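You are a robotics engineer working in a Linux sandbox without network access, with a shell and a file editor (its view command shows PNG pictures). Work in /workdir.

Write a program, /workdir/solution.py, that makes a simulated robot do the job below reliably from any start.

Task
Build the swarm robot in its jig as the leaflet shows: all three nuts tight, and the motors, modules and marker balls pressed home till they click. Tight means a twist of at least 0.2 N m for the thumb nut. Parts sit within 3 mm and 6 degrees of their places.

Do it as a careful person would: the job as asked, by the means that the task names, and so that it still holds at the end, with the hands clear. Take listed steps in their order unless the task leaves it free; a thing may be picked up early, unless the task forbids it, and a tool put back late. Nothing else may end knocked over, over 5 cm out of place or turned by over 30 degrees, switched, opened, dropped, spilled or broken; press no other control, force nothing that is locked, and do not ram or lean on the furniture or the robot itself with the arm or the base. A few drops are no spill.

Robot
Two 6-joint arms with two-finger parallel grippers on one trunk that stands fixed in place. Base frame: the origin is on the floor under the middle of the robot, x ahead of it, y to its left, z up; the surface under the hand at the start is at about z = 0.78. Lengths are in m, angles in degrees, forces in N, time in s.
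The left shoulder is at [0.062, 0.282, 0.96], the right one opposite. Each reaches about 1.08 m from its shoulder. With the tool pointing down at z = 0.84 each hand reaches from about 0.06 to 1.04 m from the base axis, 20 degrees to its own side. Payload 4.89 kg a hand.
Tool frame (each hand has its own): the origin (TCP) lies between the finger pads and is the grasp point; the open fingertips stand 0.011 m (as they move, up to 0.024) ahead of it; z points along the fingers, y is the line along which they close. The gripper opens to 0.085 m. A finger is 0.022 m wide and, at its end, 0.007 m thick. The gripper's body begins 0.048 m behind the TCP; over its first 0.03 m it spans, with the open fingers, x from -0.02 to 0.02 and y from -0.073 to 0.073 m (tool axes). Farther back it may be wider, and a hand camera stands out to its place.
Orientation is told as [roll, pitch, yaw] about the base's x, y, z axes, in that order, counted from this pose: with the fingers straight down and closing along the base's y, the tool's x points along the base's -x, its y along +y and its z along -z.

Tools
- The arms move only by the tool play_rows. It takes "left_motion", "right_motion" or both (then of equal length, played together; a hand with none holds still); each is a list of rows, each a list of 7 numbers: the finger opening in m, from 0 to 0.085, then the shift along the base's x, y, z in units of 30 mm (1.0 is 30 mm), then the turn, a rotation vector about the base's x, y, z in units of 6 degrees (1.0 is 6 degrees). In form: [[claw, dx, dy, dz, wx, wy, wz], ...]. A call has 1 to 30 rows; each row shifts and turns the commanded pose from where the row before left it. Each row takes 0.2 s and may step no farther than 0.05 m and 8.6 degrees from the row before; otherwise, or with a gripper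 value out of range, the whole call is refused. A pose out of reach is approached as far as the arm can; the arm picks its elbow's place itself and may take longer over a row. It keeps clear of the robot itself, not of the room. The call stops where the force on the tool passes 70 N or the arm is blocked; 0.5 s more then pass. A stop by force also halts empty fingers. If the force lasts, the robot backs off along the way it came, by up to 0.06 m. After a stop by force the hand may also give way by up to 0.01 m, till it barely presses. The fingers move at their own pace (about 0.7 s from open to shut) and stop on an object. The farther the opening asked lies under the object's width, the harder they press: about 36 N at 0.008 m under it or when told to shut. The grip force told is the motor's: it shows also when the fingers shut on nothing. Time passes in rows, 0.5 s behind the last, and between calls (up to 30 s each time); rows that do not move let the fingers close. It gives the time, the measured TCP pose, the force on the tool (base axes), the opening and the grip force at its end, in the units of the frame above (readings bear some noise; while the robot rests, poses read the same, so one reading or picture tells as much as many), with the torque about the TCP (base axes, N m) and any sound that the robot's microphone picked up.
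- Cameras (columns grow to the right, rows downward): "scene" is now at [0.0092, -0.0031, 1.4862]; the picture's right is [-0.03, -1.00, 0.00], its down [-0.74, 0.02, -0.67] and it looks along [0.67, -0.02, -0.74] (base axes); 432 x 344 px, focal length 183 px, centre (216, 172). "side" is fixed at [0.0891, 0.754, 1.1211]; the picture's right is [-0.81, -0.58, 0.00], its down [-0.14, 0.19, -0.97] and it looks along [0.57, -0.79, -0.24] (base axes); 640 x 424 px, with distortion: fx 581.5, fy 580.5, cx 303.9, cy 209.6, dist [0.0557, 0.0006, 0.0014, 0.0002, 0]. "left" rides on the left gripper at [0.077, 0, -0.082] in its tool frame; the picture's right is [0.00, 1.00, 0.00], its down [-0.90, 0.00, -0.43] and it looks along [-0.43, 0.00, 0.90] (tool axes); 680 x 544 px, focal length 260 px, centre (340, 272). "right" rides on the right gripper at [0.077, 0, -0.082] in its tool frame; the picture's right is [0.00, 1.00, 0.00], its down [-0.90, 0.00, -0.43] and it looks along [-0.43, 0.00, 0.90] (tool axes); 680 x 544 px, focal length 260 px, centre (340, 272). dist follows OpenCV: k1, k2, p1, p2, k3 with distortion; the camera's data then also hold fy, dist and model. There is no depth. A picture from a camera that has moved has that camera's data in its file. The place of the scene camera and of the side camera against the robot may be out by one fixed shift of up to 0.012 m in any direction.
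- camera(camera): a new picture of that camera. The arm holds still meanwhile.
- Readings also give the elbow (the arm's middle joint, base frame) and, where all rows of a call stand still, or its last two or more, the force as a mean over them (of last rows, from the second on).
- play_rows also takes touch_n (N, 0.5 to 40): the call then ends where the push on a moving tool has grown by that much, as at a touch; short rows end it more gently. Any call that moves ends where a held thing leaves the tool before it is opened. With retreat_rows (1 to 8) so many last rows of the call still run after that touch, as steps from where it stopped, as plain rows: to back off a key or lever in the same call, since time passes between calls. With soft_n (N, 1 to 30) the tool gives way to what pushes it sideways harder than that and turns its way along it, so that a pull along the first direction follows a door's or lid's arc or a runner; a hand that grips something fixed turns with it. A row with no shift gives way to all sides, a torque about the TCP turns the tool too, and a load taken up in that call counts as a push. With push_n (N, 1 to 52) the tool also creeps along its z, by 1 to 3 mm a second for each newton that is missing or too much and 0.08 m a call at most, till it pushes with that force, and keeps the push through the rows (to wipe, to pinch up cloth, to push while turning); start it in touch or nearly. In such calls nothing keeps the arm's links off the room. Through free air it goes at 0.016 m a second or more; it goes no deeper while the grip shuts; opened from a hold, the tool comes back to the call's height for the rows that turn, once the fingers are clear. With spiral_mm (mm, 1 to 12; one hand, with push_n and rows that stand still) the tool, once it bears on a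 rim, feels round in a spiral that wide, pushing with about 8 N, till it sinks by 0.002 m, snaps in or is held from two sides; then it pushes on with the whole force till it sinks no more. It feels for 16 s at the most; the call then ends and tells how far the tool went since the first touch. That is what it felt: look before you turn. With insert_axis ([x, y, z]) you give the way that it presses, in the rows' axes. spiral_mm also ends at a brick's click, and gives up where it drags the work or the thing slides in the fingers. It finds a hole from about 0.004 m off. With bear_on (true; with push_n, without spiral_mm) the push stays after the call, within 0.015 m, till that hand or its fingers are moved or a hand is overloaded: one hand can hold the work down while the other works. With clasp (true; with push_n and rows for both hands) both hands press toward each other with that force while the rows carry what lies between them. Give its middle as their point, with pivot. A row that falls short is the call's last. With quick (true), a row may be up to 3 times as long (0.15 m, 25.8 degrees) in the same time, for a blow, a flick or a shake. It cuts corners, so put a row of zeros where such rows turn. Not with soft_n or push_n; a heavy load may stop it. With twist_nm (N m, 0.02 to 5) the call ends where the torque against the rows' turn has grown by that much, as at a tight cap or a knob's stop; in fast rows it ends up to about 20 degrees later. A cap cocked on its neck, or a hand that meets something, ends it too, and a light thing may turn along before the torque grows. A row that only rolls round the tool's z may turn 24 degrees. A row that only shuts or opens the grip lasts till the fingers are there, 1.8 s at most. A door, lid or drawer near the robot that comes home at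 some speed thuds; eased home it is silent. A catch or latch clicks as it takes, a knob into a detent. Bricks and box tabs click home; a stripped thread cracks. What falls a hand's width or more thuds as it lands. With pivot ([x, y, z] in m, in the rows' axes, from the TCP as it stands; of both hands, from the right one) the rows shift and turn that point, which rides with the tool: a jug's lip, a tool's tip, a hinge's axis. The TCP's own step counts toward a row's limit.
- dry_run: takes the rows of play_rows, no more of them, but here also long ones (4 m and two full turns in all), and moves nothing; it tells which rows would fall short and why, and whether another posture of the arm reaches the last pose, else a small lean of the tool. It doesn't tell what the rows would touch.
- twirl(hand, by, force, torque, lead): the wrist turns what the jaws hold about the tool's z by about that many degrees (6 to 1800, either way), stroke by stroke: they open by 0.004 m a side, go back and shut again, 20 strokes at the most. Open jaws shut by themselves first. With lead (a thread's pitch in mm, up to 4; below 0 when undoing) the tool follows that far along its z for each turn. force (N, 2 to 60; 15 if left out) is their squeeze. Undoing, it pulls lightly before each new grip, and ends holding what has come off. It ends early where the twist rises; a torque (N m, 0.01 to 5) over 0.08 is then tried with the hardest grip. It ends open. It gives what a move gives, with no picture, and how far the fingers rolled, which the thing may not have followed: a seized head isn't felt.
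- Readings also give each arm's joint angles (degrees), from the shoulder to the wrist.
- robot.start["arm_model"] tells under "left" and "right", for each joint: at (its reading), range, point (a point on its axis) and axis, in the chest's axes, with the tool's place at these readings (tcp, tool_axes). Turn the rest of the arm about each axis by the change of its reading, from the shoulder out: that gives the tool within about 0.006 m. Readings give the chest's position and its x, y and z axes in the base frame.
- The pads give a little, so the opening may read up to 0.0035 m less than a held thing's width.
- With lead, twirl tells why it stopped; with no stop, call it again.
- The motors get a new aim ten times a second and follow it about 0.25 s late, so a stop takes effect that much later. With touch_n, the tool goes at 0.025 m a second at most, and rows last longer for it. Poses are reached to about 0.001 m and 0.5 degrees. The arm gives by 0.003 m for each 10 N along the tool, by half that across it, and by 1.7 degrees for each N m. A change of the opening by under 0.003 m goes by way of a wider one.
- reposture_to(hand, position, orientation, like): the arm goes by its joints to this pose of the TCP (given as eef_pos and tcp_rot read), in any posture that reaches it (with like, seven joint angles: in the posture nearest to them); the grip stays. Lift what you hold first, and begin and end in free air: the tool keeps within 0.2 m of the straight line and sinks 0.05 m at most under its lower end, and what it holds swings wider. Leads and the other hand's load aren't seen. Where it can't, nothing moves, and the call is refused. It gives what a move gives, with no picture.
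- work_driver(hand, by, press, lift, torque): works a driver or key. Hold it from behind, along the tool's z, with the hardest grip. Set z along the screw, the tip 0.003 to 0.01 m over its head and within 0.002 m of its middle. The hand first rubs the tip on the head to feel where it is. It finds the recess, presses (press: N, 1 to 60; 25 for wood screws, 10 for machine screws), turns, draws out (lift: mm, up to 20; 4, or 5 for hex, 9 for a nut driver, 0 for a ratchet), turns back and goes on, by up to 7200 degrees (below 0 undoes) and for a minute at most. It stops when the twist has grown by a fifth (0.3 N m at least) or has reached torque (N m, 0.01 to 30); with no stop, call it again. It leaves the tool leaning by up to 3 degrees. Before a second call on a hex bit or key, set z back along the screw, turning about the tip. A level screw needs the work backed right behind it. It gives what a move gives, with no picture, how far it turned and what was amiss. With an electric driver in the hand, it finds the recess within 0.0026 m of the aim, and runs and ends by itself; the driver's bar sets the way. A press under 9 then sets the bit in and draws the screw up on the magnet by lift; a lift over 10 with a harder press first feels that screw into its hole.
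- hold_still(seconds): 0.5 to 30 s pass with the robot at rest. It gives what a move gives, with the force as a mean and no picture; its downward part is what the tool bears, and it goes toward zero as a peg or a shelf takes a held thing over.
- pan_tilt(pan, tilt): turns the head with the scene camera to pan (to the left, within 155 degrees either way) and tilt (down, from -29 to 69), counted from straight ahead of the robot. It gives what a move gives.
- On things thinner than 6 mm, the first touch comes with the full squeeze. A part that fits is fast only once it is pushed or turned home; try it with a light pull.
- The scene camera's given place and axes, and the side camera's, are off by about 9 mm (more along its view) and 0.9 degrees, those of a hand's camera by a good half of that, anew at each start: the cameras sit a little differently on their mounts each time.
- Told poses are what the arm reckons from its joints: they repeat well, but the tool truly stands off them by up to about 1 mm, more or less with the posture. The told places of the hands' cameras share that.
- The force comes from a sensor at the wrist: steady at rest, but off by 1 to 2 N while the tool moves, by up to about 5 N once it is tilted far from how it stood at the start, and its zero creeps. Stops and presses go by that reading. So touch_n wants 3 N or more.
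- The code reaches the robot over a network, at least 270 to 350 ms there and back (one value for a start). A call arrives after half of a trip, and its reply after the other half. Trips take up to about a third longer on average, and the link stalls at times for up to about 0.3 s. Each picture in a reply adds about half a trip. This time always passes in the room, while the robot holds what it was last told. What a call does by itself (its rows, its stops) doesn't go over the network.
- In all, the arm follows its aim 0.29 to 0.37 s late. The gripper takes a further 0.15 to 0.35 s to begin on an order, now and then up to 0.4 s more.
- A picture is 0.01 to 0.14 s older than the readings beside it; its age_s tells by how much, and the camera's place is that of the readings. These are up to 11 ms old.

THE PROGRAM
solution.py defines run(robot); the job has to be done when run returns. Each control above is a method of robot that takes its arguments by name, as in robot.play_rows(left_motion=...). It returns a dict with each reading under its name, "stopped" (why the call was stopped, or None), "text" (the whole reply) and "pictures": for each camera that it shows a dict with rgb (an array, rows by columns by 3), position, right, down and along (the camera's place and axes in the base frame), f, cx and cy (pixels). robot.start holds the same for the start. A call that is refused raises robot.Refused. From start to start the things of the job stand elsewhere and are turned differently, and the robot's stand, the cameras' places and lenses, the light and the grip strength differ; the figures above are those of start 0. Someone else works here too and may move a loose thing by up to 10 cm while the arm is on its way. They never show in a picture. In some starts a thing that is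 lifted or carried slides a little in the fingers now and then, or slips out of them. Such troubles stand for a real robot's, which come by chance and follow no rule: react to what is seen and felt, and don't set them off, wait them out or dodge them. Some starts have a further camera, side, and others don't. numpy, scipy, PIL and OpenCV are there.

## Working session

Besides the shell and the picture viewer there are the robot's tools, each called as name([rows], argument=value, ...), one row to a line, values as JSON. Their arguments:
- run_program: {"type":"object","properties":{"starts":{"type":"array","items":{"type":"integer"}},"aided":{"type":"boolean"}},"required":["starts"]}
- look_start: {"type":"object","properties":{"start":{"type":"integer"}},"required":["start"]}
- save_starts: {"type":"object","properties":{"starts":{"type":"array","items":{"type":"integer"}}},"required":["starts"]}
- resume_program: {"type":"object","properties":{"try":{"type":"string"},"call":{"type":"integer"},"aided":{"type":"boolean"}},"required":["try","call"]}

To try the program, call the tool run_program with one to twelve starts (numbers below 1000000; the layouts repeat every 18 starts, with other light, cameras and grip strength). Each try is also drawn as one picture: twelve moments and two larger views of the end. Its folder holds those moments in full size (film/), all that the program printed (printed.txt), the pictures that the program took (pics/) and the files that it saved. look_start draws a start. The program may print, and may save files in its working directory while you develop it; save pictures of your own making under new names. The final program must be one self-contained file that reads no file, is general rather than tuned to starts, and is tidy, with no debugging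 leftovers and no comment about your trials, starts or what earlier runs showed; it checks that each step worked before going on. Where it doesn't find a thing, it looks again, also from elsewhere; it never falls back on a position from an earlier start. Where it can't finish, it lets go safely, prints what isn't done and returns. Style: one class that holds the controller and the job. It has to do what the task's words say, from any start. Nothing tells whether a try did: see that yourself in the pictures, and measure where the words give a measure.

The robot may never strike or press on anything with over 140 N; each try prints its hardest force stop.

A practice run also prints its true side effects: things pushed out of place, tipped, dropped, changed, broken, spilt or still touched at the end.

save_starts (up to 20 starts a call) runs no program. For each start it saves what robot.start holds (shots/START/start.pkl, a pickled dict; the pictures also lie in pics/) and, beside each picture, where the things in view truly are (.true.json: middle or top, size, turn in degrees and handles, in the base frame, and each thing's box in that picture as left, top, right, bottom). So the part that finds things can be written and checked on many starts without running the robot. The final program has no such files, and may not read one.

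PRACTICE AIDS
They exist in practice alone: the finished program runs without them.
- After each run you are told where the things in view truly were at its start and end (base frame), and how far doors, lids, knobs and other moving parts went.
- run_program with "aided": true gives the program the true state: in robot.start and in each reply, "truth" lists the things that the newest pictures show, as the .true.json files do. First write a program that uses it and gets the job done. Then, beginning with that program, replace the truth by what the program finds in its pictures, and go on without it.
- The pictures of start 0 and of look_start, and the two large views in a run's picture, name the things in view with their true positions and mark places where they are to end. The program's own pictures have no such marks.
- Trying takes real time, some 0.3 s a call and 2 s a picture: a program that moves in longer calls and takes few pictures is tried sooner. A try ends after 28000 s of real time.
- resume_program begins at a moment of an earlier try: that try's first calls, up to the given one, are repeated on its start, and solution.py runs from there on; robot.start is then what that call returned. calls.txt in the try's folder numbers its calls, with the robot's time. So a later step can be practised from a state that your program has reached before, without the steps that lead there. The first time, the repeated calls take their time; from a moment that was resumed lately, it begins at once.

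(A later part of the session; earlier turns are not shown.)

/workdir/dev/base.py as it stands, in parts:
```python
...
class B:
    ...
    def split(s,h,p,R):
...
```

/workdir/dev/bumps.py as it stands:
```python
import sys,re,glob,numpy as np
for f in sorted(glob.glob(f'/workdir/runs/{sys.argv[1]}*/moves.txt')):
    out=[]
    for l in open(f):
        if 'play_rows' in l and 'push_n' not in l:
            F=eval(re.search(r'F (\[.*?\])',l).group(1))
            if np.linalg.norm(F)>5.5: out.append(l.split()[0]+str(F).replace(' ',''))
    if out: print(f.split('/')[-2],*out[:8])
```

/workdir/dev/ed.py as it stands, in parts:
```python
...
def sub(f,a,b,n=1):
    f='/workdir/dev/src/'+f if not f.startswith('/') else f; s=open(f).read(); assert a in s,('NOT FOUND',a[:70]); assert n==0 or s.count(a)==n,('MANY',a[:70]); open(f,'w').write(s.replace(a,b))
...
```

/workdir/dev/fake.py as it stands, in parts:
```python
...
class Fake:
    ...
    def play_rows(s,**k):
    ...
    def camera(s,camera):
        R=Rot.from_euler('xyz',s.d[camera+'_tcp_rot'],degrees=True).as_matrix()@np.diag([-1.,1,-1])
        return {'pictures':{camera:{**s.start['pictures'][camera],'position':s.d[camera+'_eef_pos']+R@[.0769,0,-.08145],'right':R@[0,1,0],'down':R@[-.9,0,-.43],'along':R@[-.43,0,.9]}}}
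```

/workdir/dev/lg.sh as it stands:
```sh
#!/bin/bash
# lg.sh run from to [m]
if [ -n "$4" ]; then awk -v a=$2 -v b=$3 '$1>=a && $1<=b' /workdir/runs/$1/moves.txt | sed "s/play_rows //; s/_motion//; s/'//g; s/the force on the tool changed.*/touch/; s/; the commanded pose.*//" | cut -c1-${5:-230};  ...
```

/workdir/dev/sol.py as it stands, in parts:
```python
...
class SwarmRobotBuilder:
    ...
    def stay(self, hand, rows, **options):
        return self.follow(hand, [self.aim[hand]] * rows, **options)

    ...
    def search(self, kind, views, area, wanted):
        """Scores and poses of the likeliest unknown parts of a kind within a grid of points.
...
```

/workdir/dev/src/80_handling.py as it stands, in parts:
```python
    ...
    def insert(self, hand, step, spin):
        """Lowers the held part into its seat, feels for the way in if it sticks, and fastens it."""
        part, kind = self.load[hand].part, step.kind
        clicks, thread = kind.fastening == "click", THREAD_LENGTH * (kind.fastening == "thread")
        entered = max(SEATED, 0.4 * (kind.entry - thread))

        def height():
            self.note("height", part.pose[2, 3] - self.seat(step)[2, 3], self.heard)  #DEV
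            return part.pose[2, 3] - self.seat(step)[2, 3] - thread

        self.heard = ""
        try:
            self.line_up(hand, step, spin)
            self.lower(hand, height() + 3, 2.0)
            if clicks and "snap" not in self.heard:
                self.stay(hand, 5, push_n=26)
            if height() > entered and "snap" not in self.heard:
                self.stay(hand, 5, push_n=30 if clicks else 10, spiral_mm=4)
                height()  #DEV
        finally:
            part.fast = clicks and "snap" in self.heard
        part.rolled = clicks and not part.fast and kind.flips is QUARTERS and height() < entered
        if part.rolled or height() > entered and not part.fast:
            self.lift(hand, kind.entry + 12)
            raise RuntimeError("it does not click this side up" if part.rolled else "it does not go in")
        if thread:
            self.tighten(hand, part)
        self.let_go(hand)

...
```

```bash
cd /workdir && export OMP_NUM_THREADS=1 OPENBLAS_NUM_THREADS=1; python dev/bumps.py 024 | tail -30; for s in 220 237 241 249 257; do echo == $s; grep -i "twirl" runs/024_start$s/moves.txt | cut -c1-220 | head -16; done
```

```text
024_start220 289[1.9,-0.2,6.9]
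== 220
580 1231.8 twirl {'hand': 'left', 'by': 1800, 'force': 20, 'torque': 0.3, 'lead': 1.0} [0.74, 0.0173, 0.8743] [-0.3, -0.1, -174.9] F [0.1, -0.3, -0.5] Tz 0.0 g 0.0376 0.0 {'fingers rolled': 1060.0, 'strokes': 7}
581 1297.2 twirl {'hand': 'left', 'by': 1800, 'force': 20, 'torque': 0.3, 'lead': 1.0} [0.7412, 0.0168, 0.8718] [0.0, 0.0, -174.3] F [0.4, -0.3, -0.2] Tz 0.03 g 0.0376 0.1 {'fingers rolled': 900.0, 'strokes': 6}
582 1334.6 twirl {'hand': 'left', 'by': 1800, 'force': 20, 'torque': 0.3, 'lead': 1.0} [0.741, 0.0165, 0.8714] [0.6, -0.2, 13.4] F [0.3, -0.4, -0.2] Tz 0.03 g 0.0376 0.0 {'stopped': 'the twist at the wrist rose to the to
583 1347.6 twirl {'hand': 'left', 'by': 1800, 'force': 20, 'torque': 0.3, 'lead': 1.0} [0.7412, 0.0168, 0.8714] [0.4, -0.2, 9.9] F [0.0, -0.5, -0.2] Tz 0.0 g 0.0388 0.0 {'stopped': 'the twist at the wrist rose to the tor
612 1466.1 twirl {'hand': 'right', 'by': 1800, 'force': 20, 'torque': 0.3, 'lead': 1.0} [0.7404, -0.0844, 0.8759] [-0.4, 0.3, -139.3] F [0.1, -0.3, 0.2] Tz -0.01 g 0.0376 0.0 {'fingers rolled': 1100.0, 'strokes': 7}
613 1530.5 twirl {'hand': 'right', 'by': 1800, 'force': 20, 'torque': 0.3, 'lead': 1.0} [0.7401, -0.0839, 0.8748] [0.8, 0.7, -139.2] F [-0.1, -0.6, 0.0] Tz -0.01 g 0.0376 0.0 {'fingers rolled': 900.0, 'strokes': 6}
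614 1557.1 twirl {'hand': 'right', 'by': 1800, 'force': 20, 'torque': 0.3, 'lead': 1.0} [0.7398, -0.0834, 0.8746] [1.1, -0.2, -80.0] F [-0.3, -1.0, 0.4] Tz 0.0 g 0.0376 0.1 {'stopped': 'the twist at the wrist rose to the
615 1569.8 twirl {'hand': 'right', 'by': 1800, 'force': 20, 'torque': 0.3, 'lead': 1.0} [0.7399, -0.0838, 0.8749] [0.9, -0.3, -83.6] F [0.1, -0.6, 0.1] Tz -0.01 g 0.0388 0.0 {'stopped': 'the twist at the wrist rose to th
643 1686.4 twirl {'hand': 'left', 'by': 1800, 'force': 20, 'torque': 0.3, 'lead': 1.0} [0.6158, -0.0326, 0.8748] [-0.2, 0.6, -180.0] F [0.2, -0.6, 0.1] Tz 0.03 g 0.0376 0.2 {'fingers rolled': 1020.0, 'strokes': 7}
644 1752.8 twirl {'hand': 'left', 'by': 1800, 'force': 20, 'torque': 0.3, 'lead': 1.0} [0.6165, -0.0319, 0.8731] [0.0, 0.4, -179.9] F [0.2, -0.7, -0.1] Tz 0.01 g 0.0376 0.1 {'fingers rolled': 900.0, 'strokes': 6}
645 1789.4 twirl {'hand': 'left', 'by': 1800, 'force': 20, 'torque': 0.3, 'lead': 1.0} [0.6165, -0.0322, 0.8732] [0.5, -0.4, -32.0] F [0.4, -0.4, -0.4] Tz 0.01 g 0.0376 0.1 {'stopped': 'the twist at the wrist rose to the
646 1802.3 twirl {'hand': 'left', 'by': 1800, 'force': 20, 'torque': 0.3, 'lead': 1.0} [0.6168, -0.0323, 0.8733] [0.3, -0.4, -33.9] F [0.4, -0.7, -0.5] Tz 0.02 g 0.0388 0.0 {'stopped': 'the twist at the wrist rose to the
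== 237
394 838.2 twirl {'hand': 'right', 'by': 1800, 'force': 20, 'torque': 0.3, 'lead': 1.0} [0.6915, -0.0208, 0.8733] [0.1, 0.3, -124.5] F [0.4, 0.2, 0.2] Tz 0.01 g 0.038 0.0 {'fingers rolled': 1100.0, 'strokes': 7}
395 901.8 twirl {'hand': 'right', 'by': 1800, 'force': 20, 'torque': 0.3, 'lead': 1.0} [0.6921, -0.02, 0.8709] [1.1, -0.1, -123.8] F [0.3, -0.4, 1.1] Tz 0.0 g 0.038 0.1 {'fingers rolled': 900.0, 'strokes': 6}
396 937.7 twirl {'hand': 'right', 'by': 1800, 'force': 20, 'torque': 0.3, 'lead': 1.0} [0.6918, -0.0212, 0.8704] [-0.6, -0.6, 42.6] F [0.4, -0.1, 0.5] Tz 0.01 g 0.038 0.1 {'stopped': 'the twist at the wrist rose to the t
397 950.8 twirl {'hand': 'right', 'by': 1800, 'force': 20, 'torque': 0.3, 'lead': 1.0} [0.6918, -0.0209, 0.8705] [-0.3, -0.6, 37.4] F [-0.5, 0.1, -0.2] Tz 0.02 g 0.038 0.0 {'stopped': 'the twist at the wrist rose to the 
452 1127.2 twirl {'hand': 'right', 'by': 1800, 'force': 20, 'torque': 0.3, 'lead': 1.0} [0.6909, -0.1207, 0.8742] [0.8, -0.1, -139.2] F [0.2, 0.2, 0.9] Tz 0.03 g 0.038 0.0 {'fingers rolled': 1100.0, 'strokes': 7}
453 1194.3 twirl {'hand': 'right', 'by': 1800, 'force': 20, 'torque': 0.3, 'lead': 1.0} [0.6912, -0.1209, 0.8734] [0.5, 0.2, -139.0] F [0.1, -0.3, 0.7] Tz 0.02 g 0.038 0.1 {'fingers rolled': 900.0, 'strokes': 6}
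454 1230.1 twirl {'hand': 'right', 'by': 1800, 'force': 20, 'torque': 0.3, 'lead': 1.0} [0.6913, -0.1209, 0.8739] [-0.7, -0.2, 30.0] F [0.2, -0.3, 1.0] Tz 0.01 g 0.038 0.1 {'stopped': 'the twist at the wrist rose to the 
455 1243.5 twirl {'hand': 'right', 'by': 1800, 'force': 20, 'torque': 0.3, 'lead': 1.0} [0.6912, -0.1208, 0.8739] [-0.6, -0.2, 24.9] F [0.5, 0.4, 0.0] Tz 0.02 g 0.038 0.1 {'stopped': 'the twist at the wrist rose to the t
485 1363.8 twirl {'hand': 'left', 'by': 1800, 'force': 20, 'torque': 0.3, 'lead': 1.0} [0.5684, -0.0707, 0.8754] [-0.7, 0.4, -179.9] F [0.4, -1.0, -0.6] Tz 0.02 g 0.038 0.0 {'fingers rolled': 1020.0, 'strokes': 7}
486 1428.5 twirl {'hand': 'left', 'by': 1800, 'force': 20, 'torque': 0.3, 'lead': 1.0} [0.5675, -0.0709, 0.873] [0.3, 0.6, -179.5] F [0.0, -1.0, -0.5] Tz 0.02 g 0.038 0.0 {'fingers rolled': 900.0, 'strokes': 6}
487 1465.3 twirl {'hand': 'left', 'by': 1800, 'force': 20, 'torque': 0.3, 'lead': 1.0} [0.5677, -0.0708, 0.8728] [0.5, -0.6, -38.5] F [0.0, -1.7, -0.6] Tz 0.03 g 0.0375 0.0 {'stopped': 'the twist at the wrist rose to the
488 1478.6 twirl {'hand': 'left', 'by': 1800, 'force': 20, 'torque': 0.3, 'lead': 1.0} [0.5675, -0.0708, 0.8728] [0.3, -0.6, -42.4] F [0.3, -1.1, -0.9] Tz 0.03 g 0.0387 0.1 {'stopped': 'the twist at the wrist rose to the
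== 241
590 1218.9 twirl {'hand': 'left', 'by': 1800, 'force': 20, 'torque': 0.3, 'lead': 1.0} [0.6914, 0.0716, 0.8818] [-1.1, -0.3, 9.7] F [-0.3, -0.4, 0.1] Tz 0.01 g 0.014 25.6 {'stopped': 'the grip shut on nothing', 'fingers 
644 1389.7 twirl {'hand': 'left', 'by': 1800, 'force': 20, 'torque': 0.3, 'lead': 1.0} [0.6911, 0.08, 0.874] [-0.3, -0.6, -169.0] F [0.1, 0.3, 0.6] Tz 0.02 g 0.0393 0.1 {'fingers rolled': 1010.0, 'strokes': 7}
645 1454.2 twirl {'hand': 'left', 'by': 1800, 'force': 20, 'torque': 0.3, 'lead': 1.0} [0.6918, 0.0792, 0.8718] [-0.7, -0.1, -168.7] F [0.2, 0.1, 0.6] Tz 0.02 g 0.038 0.1 {'fingers rolled': 900.0, 'strokes': 6}
646 1501.5 twirl {'hand': 'left', 'by': 1800, 'force': 20, 'torque': 0.3, 'lead': 1.0} [0.6921, 0.0793, 0.8716] [0.4, -0.3, 9.0] F [0.1, 0.1, 0.5] Tz 0.01 g 0.038 0.0 {'stopped': 'the twist at the wrist rose to the torqu
647 1514.5 twirl {'hand': 'left', 'by': 1800, 'force': 20, 'torque': 0.3, 'lead': 1.0} [0.6921, 0.0793, 0.8717] [0.3, -0.4, 8.2] F [-0.2, -0.1, 1.2] Tz 0.01 g 0.038 0.1 {'stopped': 'the twist at the wrist rose to the tor
702 1675.6 twirl {'hand': 'left', 'by': 1800, 'force': 20, 'torque': 0.3, 'lead': 1.0} [0.6918, -0.0202, 0.874] [0.5, 0.0, 179.5] F [0.5, -0.3, 1.0] Tz 0.0 g 0.0387 0.0 {'fingers rolled': 1020.0, 'strokes': 7}
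703 1740.0 twirl {'hand': 'left', 'by': 1800, 'force': 20, 'torque': 0.3, 'lead': 1.0} [0.6923, -0.0207, 0.8719] [-0.3, -0.1, 179.6] F [0.1, 0.9, 0.3] Tz 0.0 g 0.0387 0.1 {'fingers rolled': 900.0, 'strokes': 6}
704 1786.9 twirl {'hand': 'left', 'by': 1800, 'force': 20, 'torque': 0.3, 'lead': 1.0} [0.6923, -0.0205, 0.8716] [-0.1, 0.4, -3.2] F [0.2, 0.1, 0.8] Tz 0.0 g 0.0393 0.1 {'stopped': 'the twist at the wrist rose to the tor
705 1799.9 twirl {'hand': 'left', 'by': 1800, 'force': 20, 'torque': 0.3, 'lead': 1.0} [0.6923, -0.0206, 0.8717] [-0.1, 0.3, -4.9] F [0.2, -0.5, 0.1] Tz 0.01 g 0.038 0.2 {'stopped': 'the twist at the wrist rose to the to
733 1916.2 twirl {'hand': 'left', 'by': 1800, 'force': 20, 'torque': 0.3, 'lead': 1.0} [0.568, 0.0296, 0.8735] [0.2, 0.3, 179.5] F [-0.2, 0.2, 1.0] Tz 0.0 g 0.038 0.1 {'fingers rolled': 1020.0, 'strokes': 7}
734 1979.4 twirl {'hand': 'left', 'by': 1800, 'force': 20, 'torque': 0.3, 'lead': 1.0} [0.5676, 0.0308, 0.8727] [0.7, -0.2, 179.5] F [0.0, 0.6, 0.4] Tz 0.0 g 0.038 0.0 {'fingers rolled': 900.0, 'strokes': 6}
735 2026.5 twirl {'hand': 'left', 'by': 1800, 'force': 20, 'torque': 0.3, 'lead': 1.0} [0.5679, 0.0307, 0.8727] [-0.4, 0.1, 18.4] F [-0.5, -0.1, 0.6] Tz 0.01 g 0.038 0.1 {'stopped': 'the twist at the wrist rose to the to
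736 2039.1 twirl {'hand': 'left', 'by': 1800, 'force': 20, 'torque': 0.3, 'lead': 1.0} [0.568, 0.0307, 0.8729] [-0.4, 0.1, 17.4] F [-0.6, 0.0, 0.4] Tz 0.0 g 0.038 0.0 {'stopped': 'the twist at the wrist rose to the torqu
== 249
429 859.0 twirl {'hand': 'left', 'by': 1800, 'force': 20, 'torque': 0.3, 'lead': 1.0} [0.7426, 0.1811, 0.8742] [0.4, -0.7, -160.2] F [0.0, 0.3, -0.1] Tz 0.01 g 0.038 0.1 {'fingers rolled': 1000.0, 'strokes': 7}
430 922.2 twirl {'hand': 'left', 'by': 1800, 'force': 20, 'torque': 0.3, 'lead': 1.0} [0.7429, 0.1802, 0.8715] [-0.5, -0.3, -160.6] F [-0.2, 0.6, 0.0] Tz 0.01 g 0.038 0.0 {'fingers rolled': 900.0, 'strokes': 6}
431 958.3 twirl {'hand': 'left', 'by': 1800, 'force': 20, 'torque': 0.3, 'lead': 1.0} [0.743, 0.1797, 0.8711] [0.0, 0.7, -27.6] F [-0.3, 0.6, 0.1] Tz 0.03 g 0.0375 0.2 {'stopped': 'the twist at the wrist rose to the torq
432 972.1 twirl {'hand': 'left', 'by': 1800, 'force': 20, 'torque': 0.3, 'lead': 1.0} [0.7427, 0.1795, 0.8711] [0.0, 0.7, -53.6] F [0.1, 0.5, 0.4] Tz 0.02 g 0.0387 0.1 {'stopped': 'the twist at the wrist rose to the torq
461 1084.6 twirl {'hand': 'left', 'by': 1800, 'force': 20, 'torque': 0.3, 'lead': 1.0} [0.7428, 0.0794, 0.8758] [-0.9, 0.0, -165.0] F [-0.3, 0.4, 0.3] Tz 0.0 g 0.0387 0.0 {'fingers rolled': 1050.0, 'strokes': 7}
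462 1148.5 twirl {'hand': 'left', 'by': 1800, 'force': 20, 'torque': 0.3, 'lead': 1.0} [0.7435, 0.0799, 0.8731] [0.0, -0.1, -165.3] F [-0.2, 0.4, 0.7] Tz 0.01 g 0.0387 0.1 {'fingers rolled': 900.0, 'strokes': 6}
463 1184.7 twirl {'hand': 'left', 'by': 1800, 'force': 20, 'torque': 0.3, 'lead': 1.0} [0.743, 0.0798, 0.8727] [0.2, 0.4, -3.5] F [-0.4, 0.5, 0.4] Tz 0.01 g 0.0387 0.1 {'stopped': 'the twist at the wrist rose to the torq
464 1198.9 twirl {'hand': 'left', 'by': 1800, 'force': 20, 'torque': 0.3, 'lead': 1.0} [0.7431, 0.0794, 0.8727] [0.1, 0.4, -31.5] F [-0.2, 0.6, 0.6] Tz 0.01 g 0.0387 0.0 {'stopped': 'the twist at the wrist rose to the to
492 1309.5 twirl {'hand': 'left', 'by': 1800, 'force': 20, 'torque': 0.3, 'lead': 1.0} [0.6182, 0.1294, 0.8753] [-0.6, 0.6, -170.5] F [-0.1, 0.4, 0.4] Tz 0.02 g 0.0387 0.0 {'fingers rolled': 1010.0, 'strokes': 7}
493 1374.6 twirl {'hand': 'left', 'by': 1800, 'force': 20, 'torque': 0.3, 'lead': 1.0} [0.6178, 0.13, 0.8736] [-0.3, 0.6, -170.5] F [-0.2, 0.5, 0.6] Tz 0.01 g 0.0385 0.0 {'fingers rolled': 900.0, 'strokes': 6}
494 1412.3 twirl {'hand': 'left', 'by': 1800, 'force': 20, 'torque': 0.3, 'lead': 1.0} [0.6181, 0.1304, 0.8731] [0.8, 0.2, -42.7] F [-0.3, 0.4, 0.6] Tz 0.0 g 0.0387 0.1 {'stopped': 'the twist at the wrist rose to the tor
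495 1425.1 twirl {'hand': 'left', 'by': 1800, 'force': 20, 'torque': 0.3, 'lead': 1.0} [0.618, 0.1303, 0.8731] [0.6, 0.2, -46.8] F [-0.2, 0.7, 0.6] Tz 0.01 g 0.038 0.0 {'stopped': 'the twist at the wrist rose to the torq
== 257
475 973.4 twirl {'hand': 'left', 'by': 1800, 'force': 20, 'torque': 0.3, 'lead': 1.0} [0.7925, 0.1305, 0.8783] [0.9, 0.4, -165.5] F [0.3, 0.2, 0.7] Tz 0.01 g 0.0385 0.0 {'fingers rolled': 1050.0, 'strokes': 7}
476 1035.7 twirl {'hand': 'left', 'by': 1800, 'force': 20, 'torque': 0.3, 'lead': 1.0} [0.7927, 0.1303, 0.876] [-0.1, 0.4, -165.5] F [0.4, -0.1, 0.1] Tz 0.0 g 0.038 0.0 {'fingers rolled': 900.0, 'strokes': 6}
477 1072.2 twirl {'hand': 'left', 'by': 1800, 'force': 20, 'torque': 0.3, 'lead': 1.0} [0.7922, 0.1297, 0.8768] [-0.2, -0.4, 16.5] F [0.4, -1.0, 0.7] Tz 0.01 g 0.0385 0.1 {'stopped': 'the twist at the wrist rose to the t
478 1085.1 twirl {'hand': 'left', 'by': 1800, 'force': 20, 'torque': 0.3, 'lead': 1.0} [0.7926, 0.1302, 0.877] [-0.1, -0.4, 14.1] F [0.7, 0.2, 1.1] Tz -0.02 g 0.0385 0.0 {'stopped': 'the twist at the wrist rose to the to
535 1244.7 twirl {'hand': 'left', 'by': 1800, 'force': 20, 'torque': 0.3, 'lead': 1.0} [0.7918, 0.0306, 0.8739] [-0.3, 0.3, -170.0] F [1.0, 0.1, 0.9] Tz 0.0 g 0.0375 0.0 {'fingers rolled': 1010.0, 'strokes': 7}
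536 1307.6 twirl {'hand': 'left', 'by': 1800, 'force': 20, 'torque': 0.3, 'lead': 1.0} [0.7919, 0.0301, 0.8723] [0.9, 0.6, -169.7] F [1.3, 0.7, 1.2] Tz -0.01 g 0.0375 0.0 {'fingers rolled': 900.0, 'strokes': 6}
537 1343.6 twirl {'hand': 'left', 'by': 1800, 'force': 20, 'torque': 0.3, 'lead': 1.0} [0.7916, 0.0302, 0.8714] [-0.1, -0.7, -37.3] F [0.9, -0.2, 1.5] Tz 0.0 g 0.0375 0.1 {'stopped': 'the twist at the wrist rose to the t
538 1356.5 twirl {'hand': 'left', 'by': 1800, 'force': 20, 'torque': 0.3, 'lead': 1.0} [0.7914, 0.03, 0.8714] [-0.1, -0.7, -39.6] F [-0.4, 0.2, 1.0] Tz -0.01 g 0.0385 0.0 {'stopped': 'the twist at the wrist rose to the t
567 1472.6 twirl {'hand': 'left', 'by': 1800, 'force': 20, 'torque': 0.3, 'lead': 1.0} [0.6673, 0.0799, 0.8741] [0.2, 0.1, -170.0] F [0.4, 0.4, 0.3] Tz -0.01 g 0.0375 0.1 {'fingers rolled': 1010.0, 'strokes': 7}
568 1536.8 twirl {'hand': 'left', 'by': 1800, 'force': 20, 'torque': 0.3, 'lead': 1.0} [0.6679, 0.0799, 0.8723] [0.6, -0.1, -170.0] F [0.4, -0.7, 1.3] Tz 0.0 g 0.0375 0.1 {'fingers rolled': 900.0, 'strokes': 6}
569 1573.2 twirl {'hand': 'left', 'by': 1800, 'force': 20, 'torque': 0.3, 'lead': 1.0} [0.6671, 0.0802, 0.8724] [-0.3, -0.4, -28.2] F [0.0, -1.0, 1.6] Tz -0.01 g 0.0375 0.0 {'stopped': 'the twist at the wrist rose to the
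570 1585.9 twirl {'hand': 'left', 'by': 1800, 'force': 20, 'torque': 0.3, 'lead': 1.0} [0.667, 0.0805, 0.8724] [-0.2, -0.4, -30.7] F [-0.2, -0.6, 0.8] Tz -0.01 g 0.0385 0.0 {'stopped': 'the twist at the wrist rose to the
```

```bash
cd /workdir && dev/lg.sh 024_start241 545 650; dev/lg.sh 024_start241 578 592 m 200
```

```text
548 locate 0.57 circuit board at (-0.1 -141.6 22.3) err (0.2 -0.0 -1.0) tilt 1/0
548 plan right cost 3.78 0.37 lean 1 roll 76 spread 16 0
550 last look 0.59 (-0.3 0.2 -0.0) err (-0.1 0.2 -1.1) tilt 1/0
553 gripped 26.00 (-0.3 -0.1 0.2)
558 in hand 0 err (0.2 0.1 -0.9) tilt 0/0
559 height 17.01 
560 height 1.61 
568 refit 0.56 (0.5 -0.2 0.4 0.1) err (0.7 -0.2 -1.3) tilt 0/0
568 inspect [0.68 0.24] (0.1 0.7 -0.2) 0.17 err (-0.2 -0.5 -1.6) tilt 0/0
568 STEP thumb nut t=1157 cpu=123
576 locate 0.60 thumb nut at (92.3 111.9 18.0) err (-0.0 -0.4 -1.4) tilt 0/0
576 plan left cost 2.63 0.00 lean 0 roll 46 spread 16 255
579 last look 0.43 (-0.2 0.0 -0.0) err (-0.3 -0.4 -1.4) tilt 0/0
582 gripped 24.70 (-0.6 -0.3 -0.0)
587 in hand 0 err (-0.5 -0.0 -1.4) tilt 0/0
587 refit 0.63 (-0.4 -0.4 -0.3 -0.1) err (-0.6 -0.8 -1.8) tilt 0/0
588 height 14.93 
589 height 7.03 
590 SETBACK twirling was stopped (the grip shut on nothing)
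597 refit 0.65 (0.6 1.4 -0.0 0.5) err (0.0 -0.5 -1.9) tilt 0/0
603 refit 0.63 (0.1 0.2 0.3 0.0) err (0.1 -0.2 -1.5) tilt 0/0
603 inspect [0.08 0.07] (0.4 0.0 0.9) 0.01 err (4.9 9.6 -5.0) tilt 0/50
609 refit 0.64 (-0.3 0.3 -0.4 0.1) err (-0.2 0.1 -1.9) tilt 0/0
609 inspect [0.06 0.05] (-0.1 -0.4 -0.7) 0.01 err (4.1 9.5 -7.0) tilt 0/50
609 locate 0.49 thumb nut at (57.3 39.7 76.5) err (0.0 -0.5 -1.4) tilt 49/50
609 plan right cost 76.50 26.04 lean 49 roll 73 spread 16 DETOUR (48.0 120.0 17.8)
613 last look 0.34 (0.1 0.9 0.0) err (0.2 0.5 -1.4) tilt 49/50
616 gripped 26.00 (0.0 0.0 0.6)
621 set down (0.7 0.3 -0.1)
631 locate 0.62 thumb nut at (49.1 120.4 18.1) err (-0.2 0.1 -1.3) tilt 0/0
631 plan left cost 3.10 0.00 lean 0 roll -79 spread 16 60
633 last look 0.40 (-0.5 -0.2 -0.0) err (-0.7 -0.1 -1.3) tilt 0/0
636 gripped 25.20 (-0.2 0.2 -0.1)
641 in hand 0 err (0.1 0.3 -1.7) tilt 0/1
641 refit 0.62 (-0.0 -0.9 -0.2 0.0) err (-0.2 -0.8 -2.1) tilt 0/0
642 height 15.66 
643 height 6.46 
578 1179.9 {left: 7, touch_n: 7} [0.723, 0.1425, 0.8415] [-0.1, -0.3, 33.7] F [-0.2, 0.1, 1.7] Tz 0.01 g 0.0411 0.0 
580 1181.8 {left: 2} [0.722, 0.1416, 0.8384] [-0.1, -0.3, 33.7] F [0.5, 0.4, 1.0] Tz 0.01 g 0.0411 0.0 
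581 1184.2 {left: 7, touch_n: 4} [0.7215, 0.1413, 0.816] [-0.1, -0.3, 33.7] F [-0.5, 0.2, 1.2] Tz 0.02 g 0.0411 0.1 
582 1186.2 {left: 3} [0.7215, 0.1413, 0.816] [-0.1, -0.3, 33.7] F [-0.3, 0.0, 1.1] Tz 0.01 g 0.0247 20.3 
583 1187.9 {left: 3} [0.7216, 0.1417, 0.8281] [-0.1, -0.3, 33.7] F [0.3, 0.6, 0.0] Tz 0.0 g 0.0247 21.2 
584 1189.1 {left: 1} [0.7215, 0.1416, 0.8474] [-0.1, -0.3, 33.7] F [-0.2, 0.0, -0.4] Tz 0.01 g 0.0247 21.0 
585 1192.7 {left: 13} [0.6925, 0.0805, 0.8928] [-0.4, -0.4, -60.2] F [-0.2, 0.8, 0.9] Tz 0.01 g 0.0247 20.4 
586 1194.2 {left: 2, touch_n: 7} [0.6926, 0.0807, 0.891] [-0.3, -0.4, -60.1] F [-0.1, 0.3, 0.4] Tz 0.01 g 0.0247 20.5 
588 1196.2 {left: 2} [0.6909, 0.079, 0.8851] [0.0, -0.6, -60.1] F [-0.4, -0.3, -0.6] Tz 0.0 g 0.0247 20.3 
589 1198.2 {left: 6, touch_n: 4} [0.6911, 0.0796, 0.8772] [0.2, -0.4, -60.1] F [0.0, 2.0, -1.5] Tz 0.03 g 0.0247 20.5 {stopped: "stopped in row 6 (left hand): touch
590 1218.9 twirl {hand: left, by: 1800, force: 20, torque: 0.3, lead: 1.0} [0.6914, 0.0716, 0.8818] [-1.1, -0.3, 9.7] F [-0.3, -0.4, 0.1] Tz 0.01 g 0.014 25.6 {stopped: the grip shut on nothing, finge
591 1221.0 {left: 1} [0.6915, 0.0718, 0.9015] [-1.2, -0.5, 9.7] F [0.1, -0.5, 0.1] Tz -0.01 g 0.014 0.1 
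592 1223.0 {left: 5} [0.6437, 0.1564, 0.9393] [-5.0, -8.5, 7.1] F [0.3, -0.6, -0.1] Tz -0.03 g 0.0853 0.1 
```

```bash
cd /workdir && grep -n "DROP\|SETBACK\|STEP\|END" runs/024_start251/log.txt | head; grep -n "DROP" runs/024_start246/log.txt; grep -c . runs/024_start246/log.txt; grep "SETBACK\|locate" runs/024_start246/log.txt | tail -5
```

```text
23:99 STEP red motor t=175 cpu=35
36:127 STEP blue motor t=257 cpu=37
49:156 STEP battery t=312 cpu=38
54:172 DROP battery (80.9 335.8 69.2)
55:173 SETBACK it slipped out of the fingers
65:442 END t=876 real=902 cpu=169 mem=219
97:273 DROP spacer (-123.7 299.0 69.6)
131:357 DROP circuit board (-0.1 -39.2 85.4)
151:409 DROP thumb nut (16.7 76.5 93.5)
213
670 SETBACK no hand can get at it
687 locate 0.44 thumb nut at (14.5 78.4 17.7) err (0.7 0.4 -0.4) tilt 0/0
687 SETBACK no hand can get at it
703 locate 0.51 thumb nut at (14.4 78.2 17.8) err (0.6 0.2 -0.3) tilt 0/0
703 SETBACK no hand can get at it
```

```bash
cd /workdir && python - <<'E'
import glob,re
import numpy as np
out=[]
for d in sorted(glob.glob('runs/0[12]*_start*')):
    try: L=open(d+'/log.txt').read().splitlines(); M={int(l.split()[0]):l for l in open(d+'/moves.txt')}
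    except: continue
    nut=False
    hs={}
    for l in L:
        w=l.split()
        if len(w)<2: continue
        if w[1]=='STEP': nut='nut' in l
        if nut and w[1]=='height': hs[int(w[0])]=float(w[2])
    for n,h in hs.items():
        if n+1 in M and 'twirl' in M[n+1]:
            k=n+1; r=[]
            while k in M and 'twirl' in M[k]:
                m=re.search(r"'fingers rolled': (-?[\d.]+)",M[k]); r.append(float(m.group(1)) if m else None); k+=1
            F=re.search(r'F (\[.*?\])',M[n]).group(1)
            out.append((d[5:],n,h,F,sum(x or 0 for x in r),'spiral' in M[n], 'nothing' in M[n+1], 'stopped' in M[n]))
hs=np.array([o[2] for o in out]); print(len(hs),np.percentile(hs,[0,5,25,50,75,95,100]))
for o in sorted(out,key=lambda o:-o[2])[:25]: print(o)
print([o for o in out if o[6]])
print(np.percentile([o[4] for o in out],[0,5,25,50,75,95,100]))
E
```

```text
82 [4.39   5.01   5.6125 6.075  6.37   6.7485 7.03  ]
('024_start241', 589, 7.03, '[0.0, 2.0, -1.5]', 110.0, False, True, True)
('019_start53', 417, 7.0, '[-0.5, -0.4, 0.2]', 2204.0, False, False, True)
('019_start45', 327, 6.9, '[-0.5, 1.1, -0.1]', 2224.0, False, False, True)
('019_start132', 497, 6.83, '[-1.0, 1.0, 0.7]', 2171.0, False, False, True)
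('024_start241', 701, 6.75, '[0.0, -0.1, 1.4]', 2184.0, False, False, True)
('019_start124', 447, 6.72, '[0.1, -0.6, 0.6]', 2635.0, False, False, True)
('022_start219', 465, 6.72, '[0.6, -0.2, 0.9]', 2191.0, False, False, True)
('024_start249', 491, 6.71, '[-0.3, 0.4, 1.2]', 2169.0, False, False, True)
('022_start227', 779, 6.63, '[0.1, 0.4, 0.6]', 2183.0, False, False, True)
('024_start257', 566, 6.56, '[0.1, -0.5, 2.2]', 2165.0, False, False, True)
('012_start7', 512, 6.54, '[-0.4, 0.2, 0.7]', 2198.0, False, False, True)
('022_start216', 502, 6.54, '[-2.0, 0.2, 0.0]', 2180.0, False, False, True)
('019_start124', 345, 6.52, '[-0.4, -0.6, -0.6]', 2426.0, False, False, True)
('024_start241', 732, 6.49, '[0.1, 0.1, 0.7]', 2177.0, False, False, True)
('019_start45', 357, 6.48, '[-0.8, 0.2, 1.0]', 2219.0, False, False, True)
('022_start223', 414, 6.48, '[1.0, 0.1, 0.4]', 2177.0, False, False, True)
('024_start241', 643, 6.46, '[0.7, -0.2, 0.5]', 2193.0, False, False, True)
('012_start11', 333, 6.45, '[0.9, 0.1, 0.3]', 2198.0, False, False, True)
('022_start225', 472, 6.44, '[0.6, -0.1, 0.3]', 2173.0, False, False, True)
('024_start249', 428, 6.44, '[0.3, 0.0, 1.0]', 2199.0, False, False, True)
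('019_start38', 469, 6.37, '[-2.1, 0.3, 0.2]', 2317.0, False, False, True)
('022_start227', 728, 6.37, '[0.8, 0.6, 1.0]', 2199.0, False, False, True)
('024_start220', 611, 6.37, '[0.1, 0.0, 0.8]', 2128.0, False, False, True)
('019_start132', 527, 6.35, '[-0.3, 0.1, 0.8]', 2173.0, False, False, True)
('022_start224', 396, 6.25, '[0.5, 0.6, 0.4]', 2187.0, False, False, True)
[('024_start241', 589, 7.03, '[0.0, 2.0, -1.5]', 110.0, False, True, True)]
[ 110.   2163.   2176.25 2190.   2202.   2290.45 2635.  ]
```

```bash
cd /workdir && sed -n 586,592p runs/024_start241/calls.txt | cut -c1-160; cat dev/tq.py | head -30; cat > dev/n1.py <<'E'
import numpy as np
MODE='plain'
def run(robot):
    h='left'
    def show(tag,r): print(tag,r[h+'_eef_pos'],r[h+'_tcp_rot'],r[h+'_force'],r[h+'_torque'],r[h+'_grip_width'],r['stopped'],r.get('fingers rolled'),r.get('strokes'),r.get('heard'))
    def nut():
        r=robot.camera(camera=h); print('   ',[(t['centre'],t['tilt']) for t in r['truth'] if t['name'] in('thumb nut',) and t['centre'][2]>0.82],[(t['centre'],t['tilt']) for t in r['truth'] if t['name']=='robot chassis'])
    show('start',robot.start); nut()
    if MODE=='push':
        show('push',robot.play_rows(left_motion=[[0.016,0,0,0,0,0,0]]*3,push_n=5)); nut()
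    for i in range(2):
        show('twirl',robot.twirl(hand=h,by=300,force=20,torque=0.3,lead=1.0)); nut()
E
cp dev/n1.py solution.py
```

```text
586 1194.2 s play_rows
587 1194.5 s camera
588 1196.2 s play_rows
589 1198.2 s play_rows
590 1218.9 s twirl
591 1221.0 s play_rows
592 1223.0 s play_rows
import numpy as np
def run(robot):
    r=robot.hold_still(seconds=0.5)
    h=min(('left','right'),key=lambda h:r[h+'_eef_pos'][2]); p=np.array(r[h+'_eef_pos'])
    def yaw():
        T=robot.camera(camera=h)['truth']; t=min((t for t in T if t['name']=='thumb nut'),key=lambda t:np.linalg.norm(np.array(t['centre'])-p)); return t['yaw']
    def rows(R,**o): return robot.play_rows(**{h+'_motion':R},**o)
    def trial(tw,speed,n):
        a=rows([[0,0,0,0,0,0,0]]*4); y=yaw()
        b=rows([[0,0,0,0,0,0,-speed/6]]*n,twist_nm=tw)
        print('twist',tw,'speed',speed,'stop' if b['stopped'] else 'NO STOP','tool %.1f'%(b[h+'_tcp_rot'][2]-a[h+'_tcp_rot'][2]),'Tz',a[h+'_torque'][2],b[h+'_torque'][2],'grip',a[h+'_finger_force'],'nut',yaw()-y,b.get('heard') or '')
        rows([[0.038,0,0,0,0,0,0]]*3); d=a[h+'_tcp_rot'][2]-b[h+'_tcp_rot'][2]; d=(d+180)%360-180; rows([[0.038,0,0,0,0,0,d/24]]*4)
    def tw(by,t):
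        y=yaw(); b=robot.twirl(hand=h,by=by,force=20,torque=t,lead=1 if by>0 else -1); print('twirl',by,t,b['fingers rolled'],b['strokes'],(b['stopped'] or '')[-28:],'nut',yaw()-y,b.get('heard') or '')
    for t in (0.15,0.2,0.25): trial(t,0.5,20)
    tw(30,0.3); tw(30,0.3)
    for t in (0.2,0.3): trial(t,1,15)
    tw(60,0.4); trial(0.2,0.5,20); trial(0.3,1,15)
    tw(60,0.5); trial(0.2,-0.5,20); trial(0.2,-1,15)
```

resume_program(try="024_start241", call=589, aided=true)

```text
start 241: the program ran to its end; ended at 1250 s after 5 calls; force stops 0; side effects: none; picture: runs/025_start241/film.png
truly, at the start (base frame, m): battery pack middle [0.752, 0.349, 0.8], turned 113.0 degrees; spacer middle [0.599, 0.424, 0.807], turned 162.0 degrees; spacer middle [0.749, -0.01, 0.807], turned -131.0 degrees; spacer middle [0.651, 0.422, 0.807], turned 162.0 degrees; circuit board middle [0.63, -0.155, 0.82], turned -90.0 degrees; gear motor middle [0.644, 0.168, 0.805], turned -141.0 degrees; gear motor middle [0.698, -0.426, 0.796], turned 142.0 degrees; thumb nut middle [0.722, 0.142, 0.796], turned 33.0 degrees; thumb nut middle [0.715, 0.426, 0.796], turned 87.0 degrees; thumb nut middle [0.518, 0.297, 0.796], turned -20.0 degrees; radio module middle [0.521, 0.451, 0.794], turned 14.0 degrees; sensor module middle [0.633, -0.354, 0.803], turned -164.0 degrees; marker ball middle [0.586, -0.417, 0.793], turned -107.0 degrees; marker ball middle [0.755, -0.295, 0.802], turned -50.0 degrees; marker ball middle [0.486, -0.218, 0.789], turned -74.0 degrees; robot chassis middle [0.63, 0.03, 0.823], turned -90.0 degrees
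truly, at the end (base frame, m): battery pack middle [0.661, 0.029, 0.817], turned -90.0 degrees; spacer middle [0.568, 0.029, 0.823], turned 112.0 degrees; spacer middle [0.691, 0.079, 0.823], turned -128.0 degrees; spacer middle [0.691, -0.021, 0.823], turned 121.0 degrees; circuit board middle [0.63, 0.029, 0.862], turned -90.0 degrees; gear motor middle [0.607, 0.076, 0.816], turned -89.0 degrees; gear motor middle [0.607, -0.018, 0.816], turned -90.0 degrees; thumb nut middle [0.691, 0.079, 0.855], turned 60.0 degrees; thumb nut middle [0.715, 0.426, 0.796], turned 87.0 degrees; thumb nut middle [0.518, 0.297, 0.796], turned -20.0 degrees; radio module middle [0.521, 0.451, 0.794], turned 14.0 degrees; sensor module middle [0.633, -0.354, 0.803], turned -164.0 degrees; marker ball middle [0.586, -0.417, 0.793], turned -107.0 degrees; marker ball middle [0.755, -0.295, 0.802], turned -50.0 degrees; marker ball middle [0.486, -0.218, 0.789], turned -74.0 degrees; robot chassis middle [0.629, 0.029, 0.823], turned -90.0 degrees
start [0.6911, 0.0794, 0.8772] [0.2, -0.4, -60.1] [0.0, 2.0, -1.5] [0.21, 0.0, 0.03] 0.0247 stopped in row 6 (left hand): the force on the tool changed by as much as was asked; the commanded pose now lies on the row's line, as far along as the tool got None None None
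    [([0.691, 0.079, 0.857], 0)] [([0.629, 0.029, 0.823], 0)]
twirl [0.6913, 0.0794, 0.8777] [-0.4, -0.6, 0.0] [-0.5, -0.3, 0.5] [0.07, -0.09, -0.02] 0.038 None 300.0 4 None
    [([0.691, 0.079, 0.856], 0)] [([0.629, 0.029, 0.823], 0)]
twirl [0.6915, 0.0796, 0.8768] [0.7, -0.2, -119.9] [-0.2, -0.7, 0.6] [0.11, -0.03, 0.0] 0.038 None 300.0 3 None
    [([0.691, 0.079, 0.855], 0)] [([0.629, 0.029, 0.823], 0)]
```

```bash
cd /workdir && sed -i 's/for i in range(2):/for i in range(1):/; s/by=300/by=1800/' dev/n1.py && sed -i "s/show('start',robot.start); nut()/show('start',robot.start)/" dev/n1.py && cp dev/n1.py solution.py
```

```text
(no output)
```

resume_program(try="024_start241", call=589, aided=true)

```text
start 241: the program ran to its end; ended at 1265 s after 2 calls; force stops 0; side effects: none; picture: runs/026_start241/film.png
truly, at the start (base frame, m): battery pack middle [0.752, 0.349, 0.8], turned 113.0 degrees; spacer middle [0.599, 0.424, 0.807], turned 162.0 degrees; spacer middle [0.749, -0.01, 0.807], turned -131.0 degrees; spacer middle [0.651, 0.422, 0.807], turned 162.0 degrees; circuit board middle [0.63, -0.155, 0.82], turned -90.0 degrees; gear motor middle [0.644, 0.168, 0.805], turned -141.0 degrees; gear motor middle [0.698, -0.426, 0.796], turned 142.0 degrees; thumb nut middle [0.722, 0.142, 0.796], turned 33.0 degrees; thumb nut middle [0.715, 0.426, 0.796], turned 87.0 degrees; thumb nut middle [0.518, 0.297, 0.796], turned -20.0 degrees; radio module middle [0.521, 0.451, 0.794], turned 14.0 degrees; sensor module middle [0.633, -0.354, 0.803], turned -164.0 degrees; marker ball middle [0.586, -0.417, 0.793], turned -107.0 degrees; marker ball middle [0.755, -0.295, 0.802], turned -50.0 degrees; marker ball middle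 [0.486, -0.218, 0.789], turned -74.0 degrees; robot chassis middle [0.63, 0.03, 0.823], turned -90.0 degrees
truly, at the end (base frame, m): battery pack middle [0.661, 0.029, 0.817], turned -90.0 degrees; spacer middle [0.568, 0.03, 0.823], turned 112.0 degrees; spacer middle [0.691, 0.08, 0.823], turned -128.0 degrees; spacer middle [0.691, -0.02, 0.823], turned 120.0 degrees; circuit board middle [0.629, 0.03, 0.862], turned -90.0 degrees; gear motor middle [0.608, 0.077, 0.816], turned -90.0 degrees; gear motor middle [0.607, -0.017, 0.816], turned -90.0 degrees; thumb nut middle [0.692, 0.079, 0.854], turned 10.0 degrees; thumb nut middle [0.715, 0.426, 0.796], turned 87.0 degrees; thumb nut middle [0.518, 0.297, 0.796], turned -20.0 degrees; radio module middle [0.521, 0.451, 0.794], turned 14.0 degrees; sensor module middle [0.633, -0.354, 0.803], turned -164.0 degrees; marker ball middle [0.586, -0.417, 0.793], turned -107.0 degrees; marker ball middle [0.755, -0.295, 0.802], turned -50.0 degrees; marker ball middle [0.486, -0.218, 0.789], turned -74.0 degrees; robot chassis middle [0.629, 0.03, 0.823], turned -90.0 degrees
start [0.6911, 0.0794, 0.8772] [0.2, -0.4, -60.1] [0.0, 2.0, -1.5] [0.21, 0.0, 0.03] 0.0247 stopped in row 6 (left hand): the force on the tool changed by as much as was asked; the commanded pose now lies on the row's line, as far along as the tool got None None None
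twirl [0.6916, 0.0793, 0.878] [-0.2, 0.3, -170.0] [-0.3, 0.3, 0.9] [-0.03, -0.06, 0.0] 0.038 None 1010.0 7 None
    [([0.692, 0.079, 0.854], 0)] [([0.629, 0.03, 0.823], 0)]
```

```bash
cd /workdir && cat > dev/n1.py <<'E'
import numpy as np
def run(robot):
    h='left'
    def show(tag,r): print(tag,r[h+'_eef_pos'],r[h+'_tcp_rot'],r[h+'_force'],r[h+'_torque'],r[h+'_grip_width'],(r['stopped'] or '')[:40],r.get('fingers rolled'),r.get('strokes'),r.get('heard'))
    def nut():
        r=robot.camera(camera=h); print('   ',[(t['centre'],t['tilt']) for t in r['truth'] if t['name'] in('thumb nut',) and t['centre'][2]>0.82],[(t['centre'],t['tilt']) for t in r['truth'] if t['name']=='robot chassis'])
    show('start',robot.start); show('still',robot.hold_still(seconds=1))
    show('push',robot.play_rows(left_motion=[[0.016,0,0,0,0,0,0]]*4,push_n=5)); nut()
    show('still',robot.hold_still(seconds=1))
    for i in range(4):
        show('twirl',robot.twirl(hand=h,by=1800,force=20,torque=0.3,lead=1.0)); nut()
    show('lift',robot.play_rows(left_motion=[[0.04,0,0,0.2,0,0,0]]*4+[[0.04,0,0,0,0,0,0]]))
E
cp dev/n1.py solution.py
```

```text
(no output)
```

resume_program(try="024_start241", call=589, aided=true)

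```text
start 241: the program ran to its end; ended at 1391 s after 13 calls; force stops 0; side effects: none; picture: runs/027_start241/film.png
truly, at the start (base frame, m): battery pack middle [0.752, 0.349, 0.8], turned 113.0 degrees; spacer middle [0.599, 0.424, 0.807], turned 162.0 degrees; spacer middle [0.749, -0.01, 0.807], turned -131.0 degrees; spacer middle [0.651, 0.422, 0.807], turned 162.0 degrees; circuit board middle [0.63, -0.155, 0.82], turned -90.0 degrees; gear motor middle [0.644, 0.168, 0.805], turned -141.0 degrees; gear motor middle [0.698, -0.426, 0.796], turned 142.0 degrees; thumb nut middle [0.722, 0.142, 0.796], turned 33.0 degrees; thumb nut middle [0.715, 0.426, 0.796], turned 87.0 degrees; thumb nut middle [0.518, 0.297, 0.796], turned -20.0 degrees; radio module middle [0.521, 0.451, 0.794], turned 14.0 degrees; sensor module middle [0.633, -0.354, 0.803], turned -164.0 degrees; marker ball middle [0.586, -0.417, 0.793], turned -107.0 degrees; marker ball middle [0.755, -0.295, 0.802], turned -50.0 degrees; marker ball middle [0.486, -0.218, 0.789], turned -74.0 degrees; robot chassis middle [0.63, 0.03, 0.823], turned -90.0 degrees
truly, at the end (base frame, m): battery pack middle [0.661, 0.029, 0.817], turned -91.0 degrees; spacer middle [0.568, 0.03, 0.823], turned 112.0 degrees; spacer middle [0.691, -0.021, 0.823], turned 120.0 degrees; circuit board middle [0.63, 0.03, 0.862], turned -91.0 degrees; gear motor middle [0.608, 0.077, 0.816], turned -90.0 degrees; gear motor middle [0.607, -0.017, 0.816], turned -90.0 degrees; thumb nut middle [0.692, 0.079, 0.85], turned -20.0 degrees; thumb nut middle [0.715, 0.426, 0.796], turned 87.0 degrees; thumb nut middle [0.518, 0.297, 0.796], turned -20.0 degrees; radio module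 middle [0.521, 0.451, 0.794], turned 14.0 degrees; sensor module middle [0.633, -0.354, 0.803], turned -164.0 degrees; marker ball middle [0.586, -0.417, 0.793], turned -107.0 degrees; marker ball middle [0.755, -0.295, 0.802], turned -50.0 degrees; marker ball middle [0.486, -0.218, 0.789], turned -74.0 degrees; robot chassis middle [0.63, 0.03, 0.823], turned -91.0 degrees; robot kit board middle [0.63, 0.03, 0.793], turned -90.0 degrees
start [0.6911, 0.0794, 0.8772] [0.2, -0.4, -60.1] [0.0, 2.0, -1.5] [0.21, 0.0, 0.03] 0.0247 stopped in row 6 (left hand): the force  None None None
still [0.6914, 0.0794, 0.8784] [0.1, -0.6, -60.1] [-0.3, 1.2, 0.5] [0.04, -0.03, 0.01] 0.0247  None None None
push [0.6912, 0.0795, 0.8765] [0.1, -0.8, -60.1] [-0.6, 0.7, 5.0] [-0.01, 0.03, 0.01] 0.0247  None None None
    [([0.691, 0.079, 0.856], 0)] [([0.629, 0.029, 0.823], 0)]
still [0.6913, 0.0795, 0.8765] [0.1, -0.8, -60.1] [-0.2, 0.7, 5.0] [-0.01, 0.05, 0.01] 0.0247  None None None
twirl [0.691, 0.0794, 0.8742] [0.4, 0.2, -169.8] [0.3, -0.2, 0.2] [0.04, 0.03, 0.01] 0.038  1010.0 7 None
    [([0.692, 0.079, 0.854], 0)] [([0.629, 0.03, 0.823], 0)]
twirl [0.6912, 0.0795, 0.8724] [0.4, 0.0, -169.3] [0.6, 0.0, 0.5] [0.02, 0.07, 0.02] 0.038  900.0 6 None
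    [([0.692, 0.079, 0.851], 0)] [([0.629, 0.03, 0.823], 0)]
twirl [0.6922, 0.0796, 0.8725] [-0.6, -0.6, -21.7] [-0.2, 0.2, 1.4] [0.01, -0.04, 0.0] 0.038 the twist at the wrist rose to the torqu 201.0 4 None
    [([0.692, 0.079, 0.85], 0)] [([0.63, 0.03, 0.823], 0)]
twirl [0.6921, 0.0796, 0.8725] [-0.5, -0.6, -22.9] [0.3, 0.0, 0.8] [0.02, 0.03, 0.01] 0.038 the twist at the wrist rose to the torqu 0.0 2 None
    [([0.692, 0.079, 0.85], 0)] [([0.63, 0.03, 0.823], 0)]
lift [0.692, 0.0797, 0.8962] [-0.5, -0.7, -22.9] [0.3, 0.8, -0.1] [-0.11, 0.02, -0.01] 0.0403  None None None
```

```bash
cd /workdir
cat dev/ed.py; cd dev && python - <<'E'
from ed import *
sub('80_handling.py','''            if clicks and "snap" not in self.heard:
                self.stay(hand, 5, push_n=26)
''','''            if "snap" not in self.heard:
                self.stay(hand, 5, push_n=26 if clicks else 5)
''')
E
cd .. ; dev/lg.sh 024_start251 156 450; ls runs/024_start251/w_* | sed 's/.*w_//; s/.pkl//' | tr '\n' ' '
```

```text
import re
def sub(f,a,b,n=1):
    f='/workdir/dev/src/'+f if not f.startswith('/') else f; s=open(f).read(); assert a in s,('NOT FOUND',a[:70]); assert n==0 or s.count(a)==n,('MANY',a[:70]); open(f,'w').write(s.replace(a,b))
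def redef(f,text):
    """replace a whole function or method by name"""
    f='/workdir/dev/src/'+f; s=open(f).read(); text=text.strip('\n')+'\n'; ind,name=re.match(r'( *)def (\w+)',text).groups()
    m=re.search(r'^%sdef %s\(.*?\n(?=\n*(?:\Z|^ {0,%d}\S))'%(ind,name,len(ind)),s,re.S|re.M); assert m,name
    open(f,'w').write(s[:m.start()]+text+s[m.end():])
156 refit 0.61 (-0.0 0.1 -0.1 0.5) err (-0.2 0.1 -1.4) tilt 0/0
156 inspect [0.56 0.20] (-0.1 -0.0 0.3) 0.01 err (-0.2 -0.2 -1.0) tilt 0/0
156 STEP battery t=312 cpu=38
163 locate 0.70 battery at (90.7 410.3 16.7) err (-0.8 0.4 -1.1) tilt 19/19
163 plan left cost 14.92 11.07 lean 19 roll -14 spread 16 0
166 last look 0.55 (-0.0 -0.3 0.0) err (-0.9 0.2 -1.1) tilt 19/19
169 gripped 34.00 (-0.3 -0.4 -0.3)
172 DROP battery (80.9 335.8 69.2)
173 SETBACK it slipped out of the fingers
179 refit 0.66 (-0.1 -0.4 0.6 -0.2) err (-0.3 -0.3 -0.7) tilt 0/0
185 locate 0.00 battery at (80.8 335.9 19.0) err (-14.6 -26.1 -7.8) tilt 0/90
207 doubtful battery 0.38 0.32
265 doubtful battery 0.33 0.33
272 doubtful battery 0.33 0.09
327 doubtful battery 0.35 0.37
330 AIM OFF (-2.9 1.3 -2.0)
385 doubtful battery 0.33 0.31
441 doubtful battery 0.31 0.36
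442 END t=876 real=902 cpu=169 mem=219
0006 0008 0010 0012 0014 0016 0025 0027 0029 0031 0033 0035 0044 0046 0048 0051 0053 0055 0057 0060 0062 0064 0066 0068 0070 0072 0074 0077 0079 0081 0083 0085 0087 0089 0091 0093 0095 0097 0099 0101 0103 0105 0108 0116 0123 0125 0127 0130 0132 0134 0137 0145 0152 0154 0156 0159 0161 0163 0166 0175 0177 0179 0181 0183 0185 0187 0189 0191 0193 0195 0197 0199 0201 0203 0205 0207 0210 0212 0215 0217 0219 0221 0224 0226 0228 0230 0232 0234 0237 0239 0241 0243 0245 0247 0249 0251 0253 0255 0257 0259 0261 0263 0265 0268 0270 0272 0274 0276 0278 0280 0282 0284 0286 0288 0290 0292 0294 0296 0299 0301 0303 0305 0307 0309 0311 0313 0315 0317 0319 0321 0323 0325 0327 0330 0332 0335 0337 0339 0341 0344 0346 0348 0350 0352 0354 0357 0359 0361 0363 0365 0367 0369 0371 0373 0375 0377 0379 0381 0383 0385 0388 0390 0392 0394 0396 0398 0400 0402 0404 0406 0408 0410 0413 0415 0417 0419 0421 0423 0425 0427 0429 0431 0433 0435 0437 0439 0441 
```

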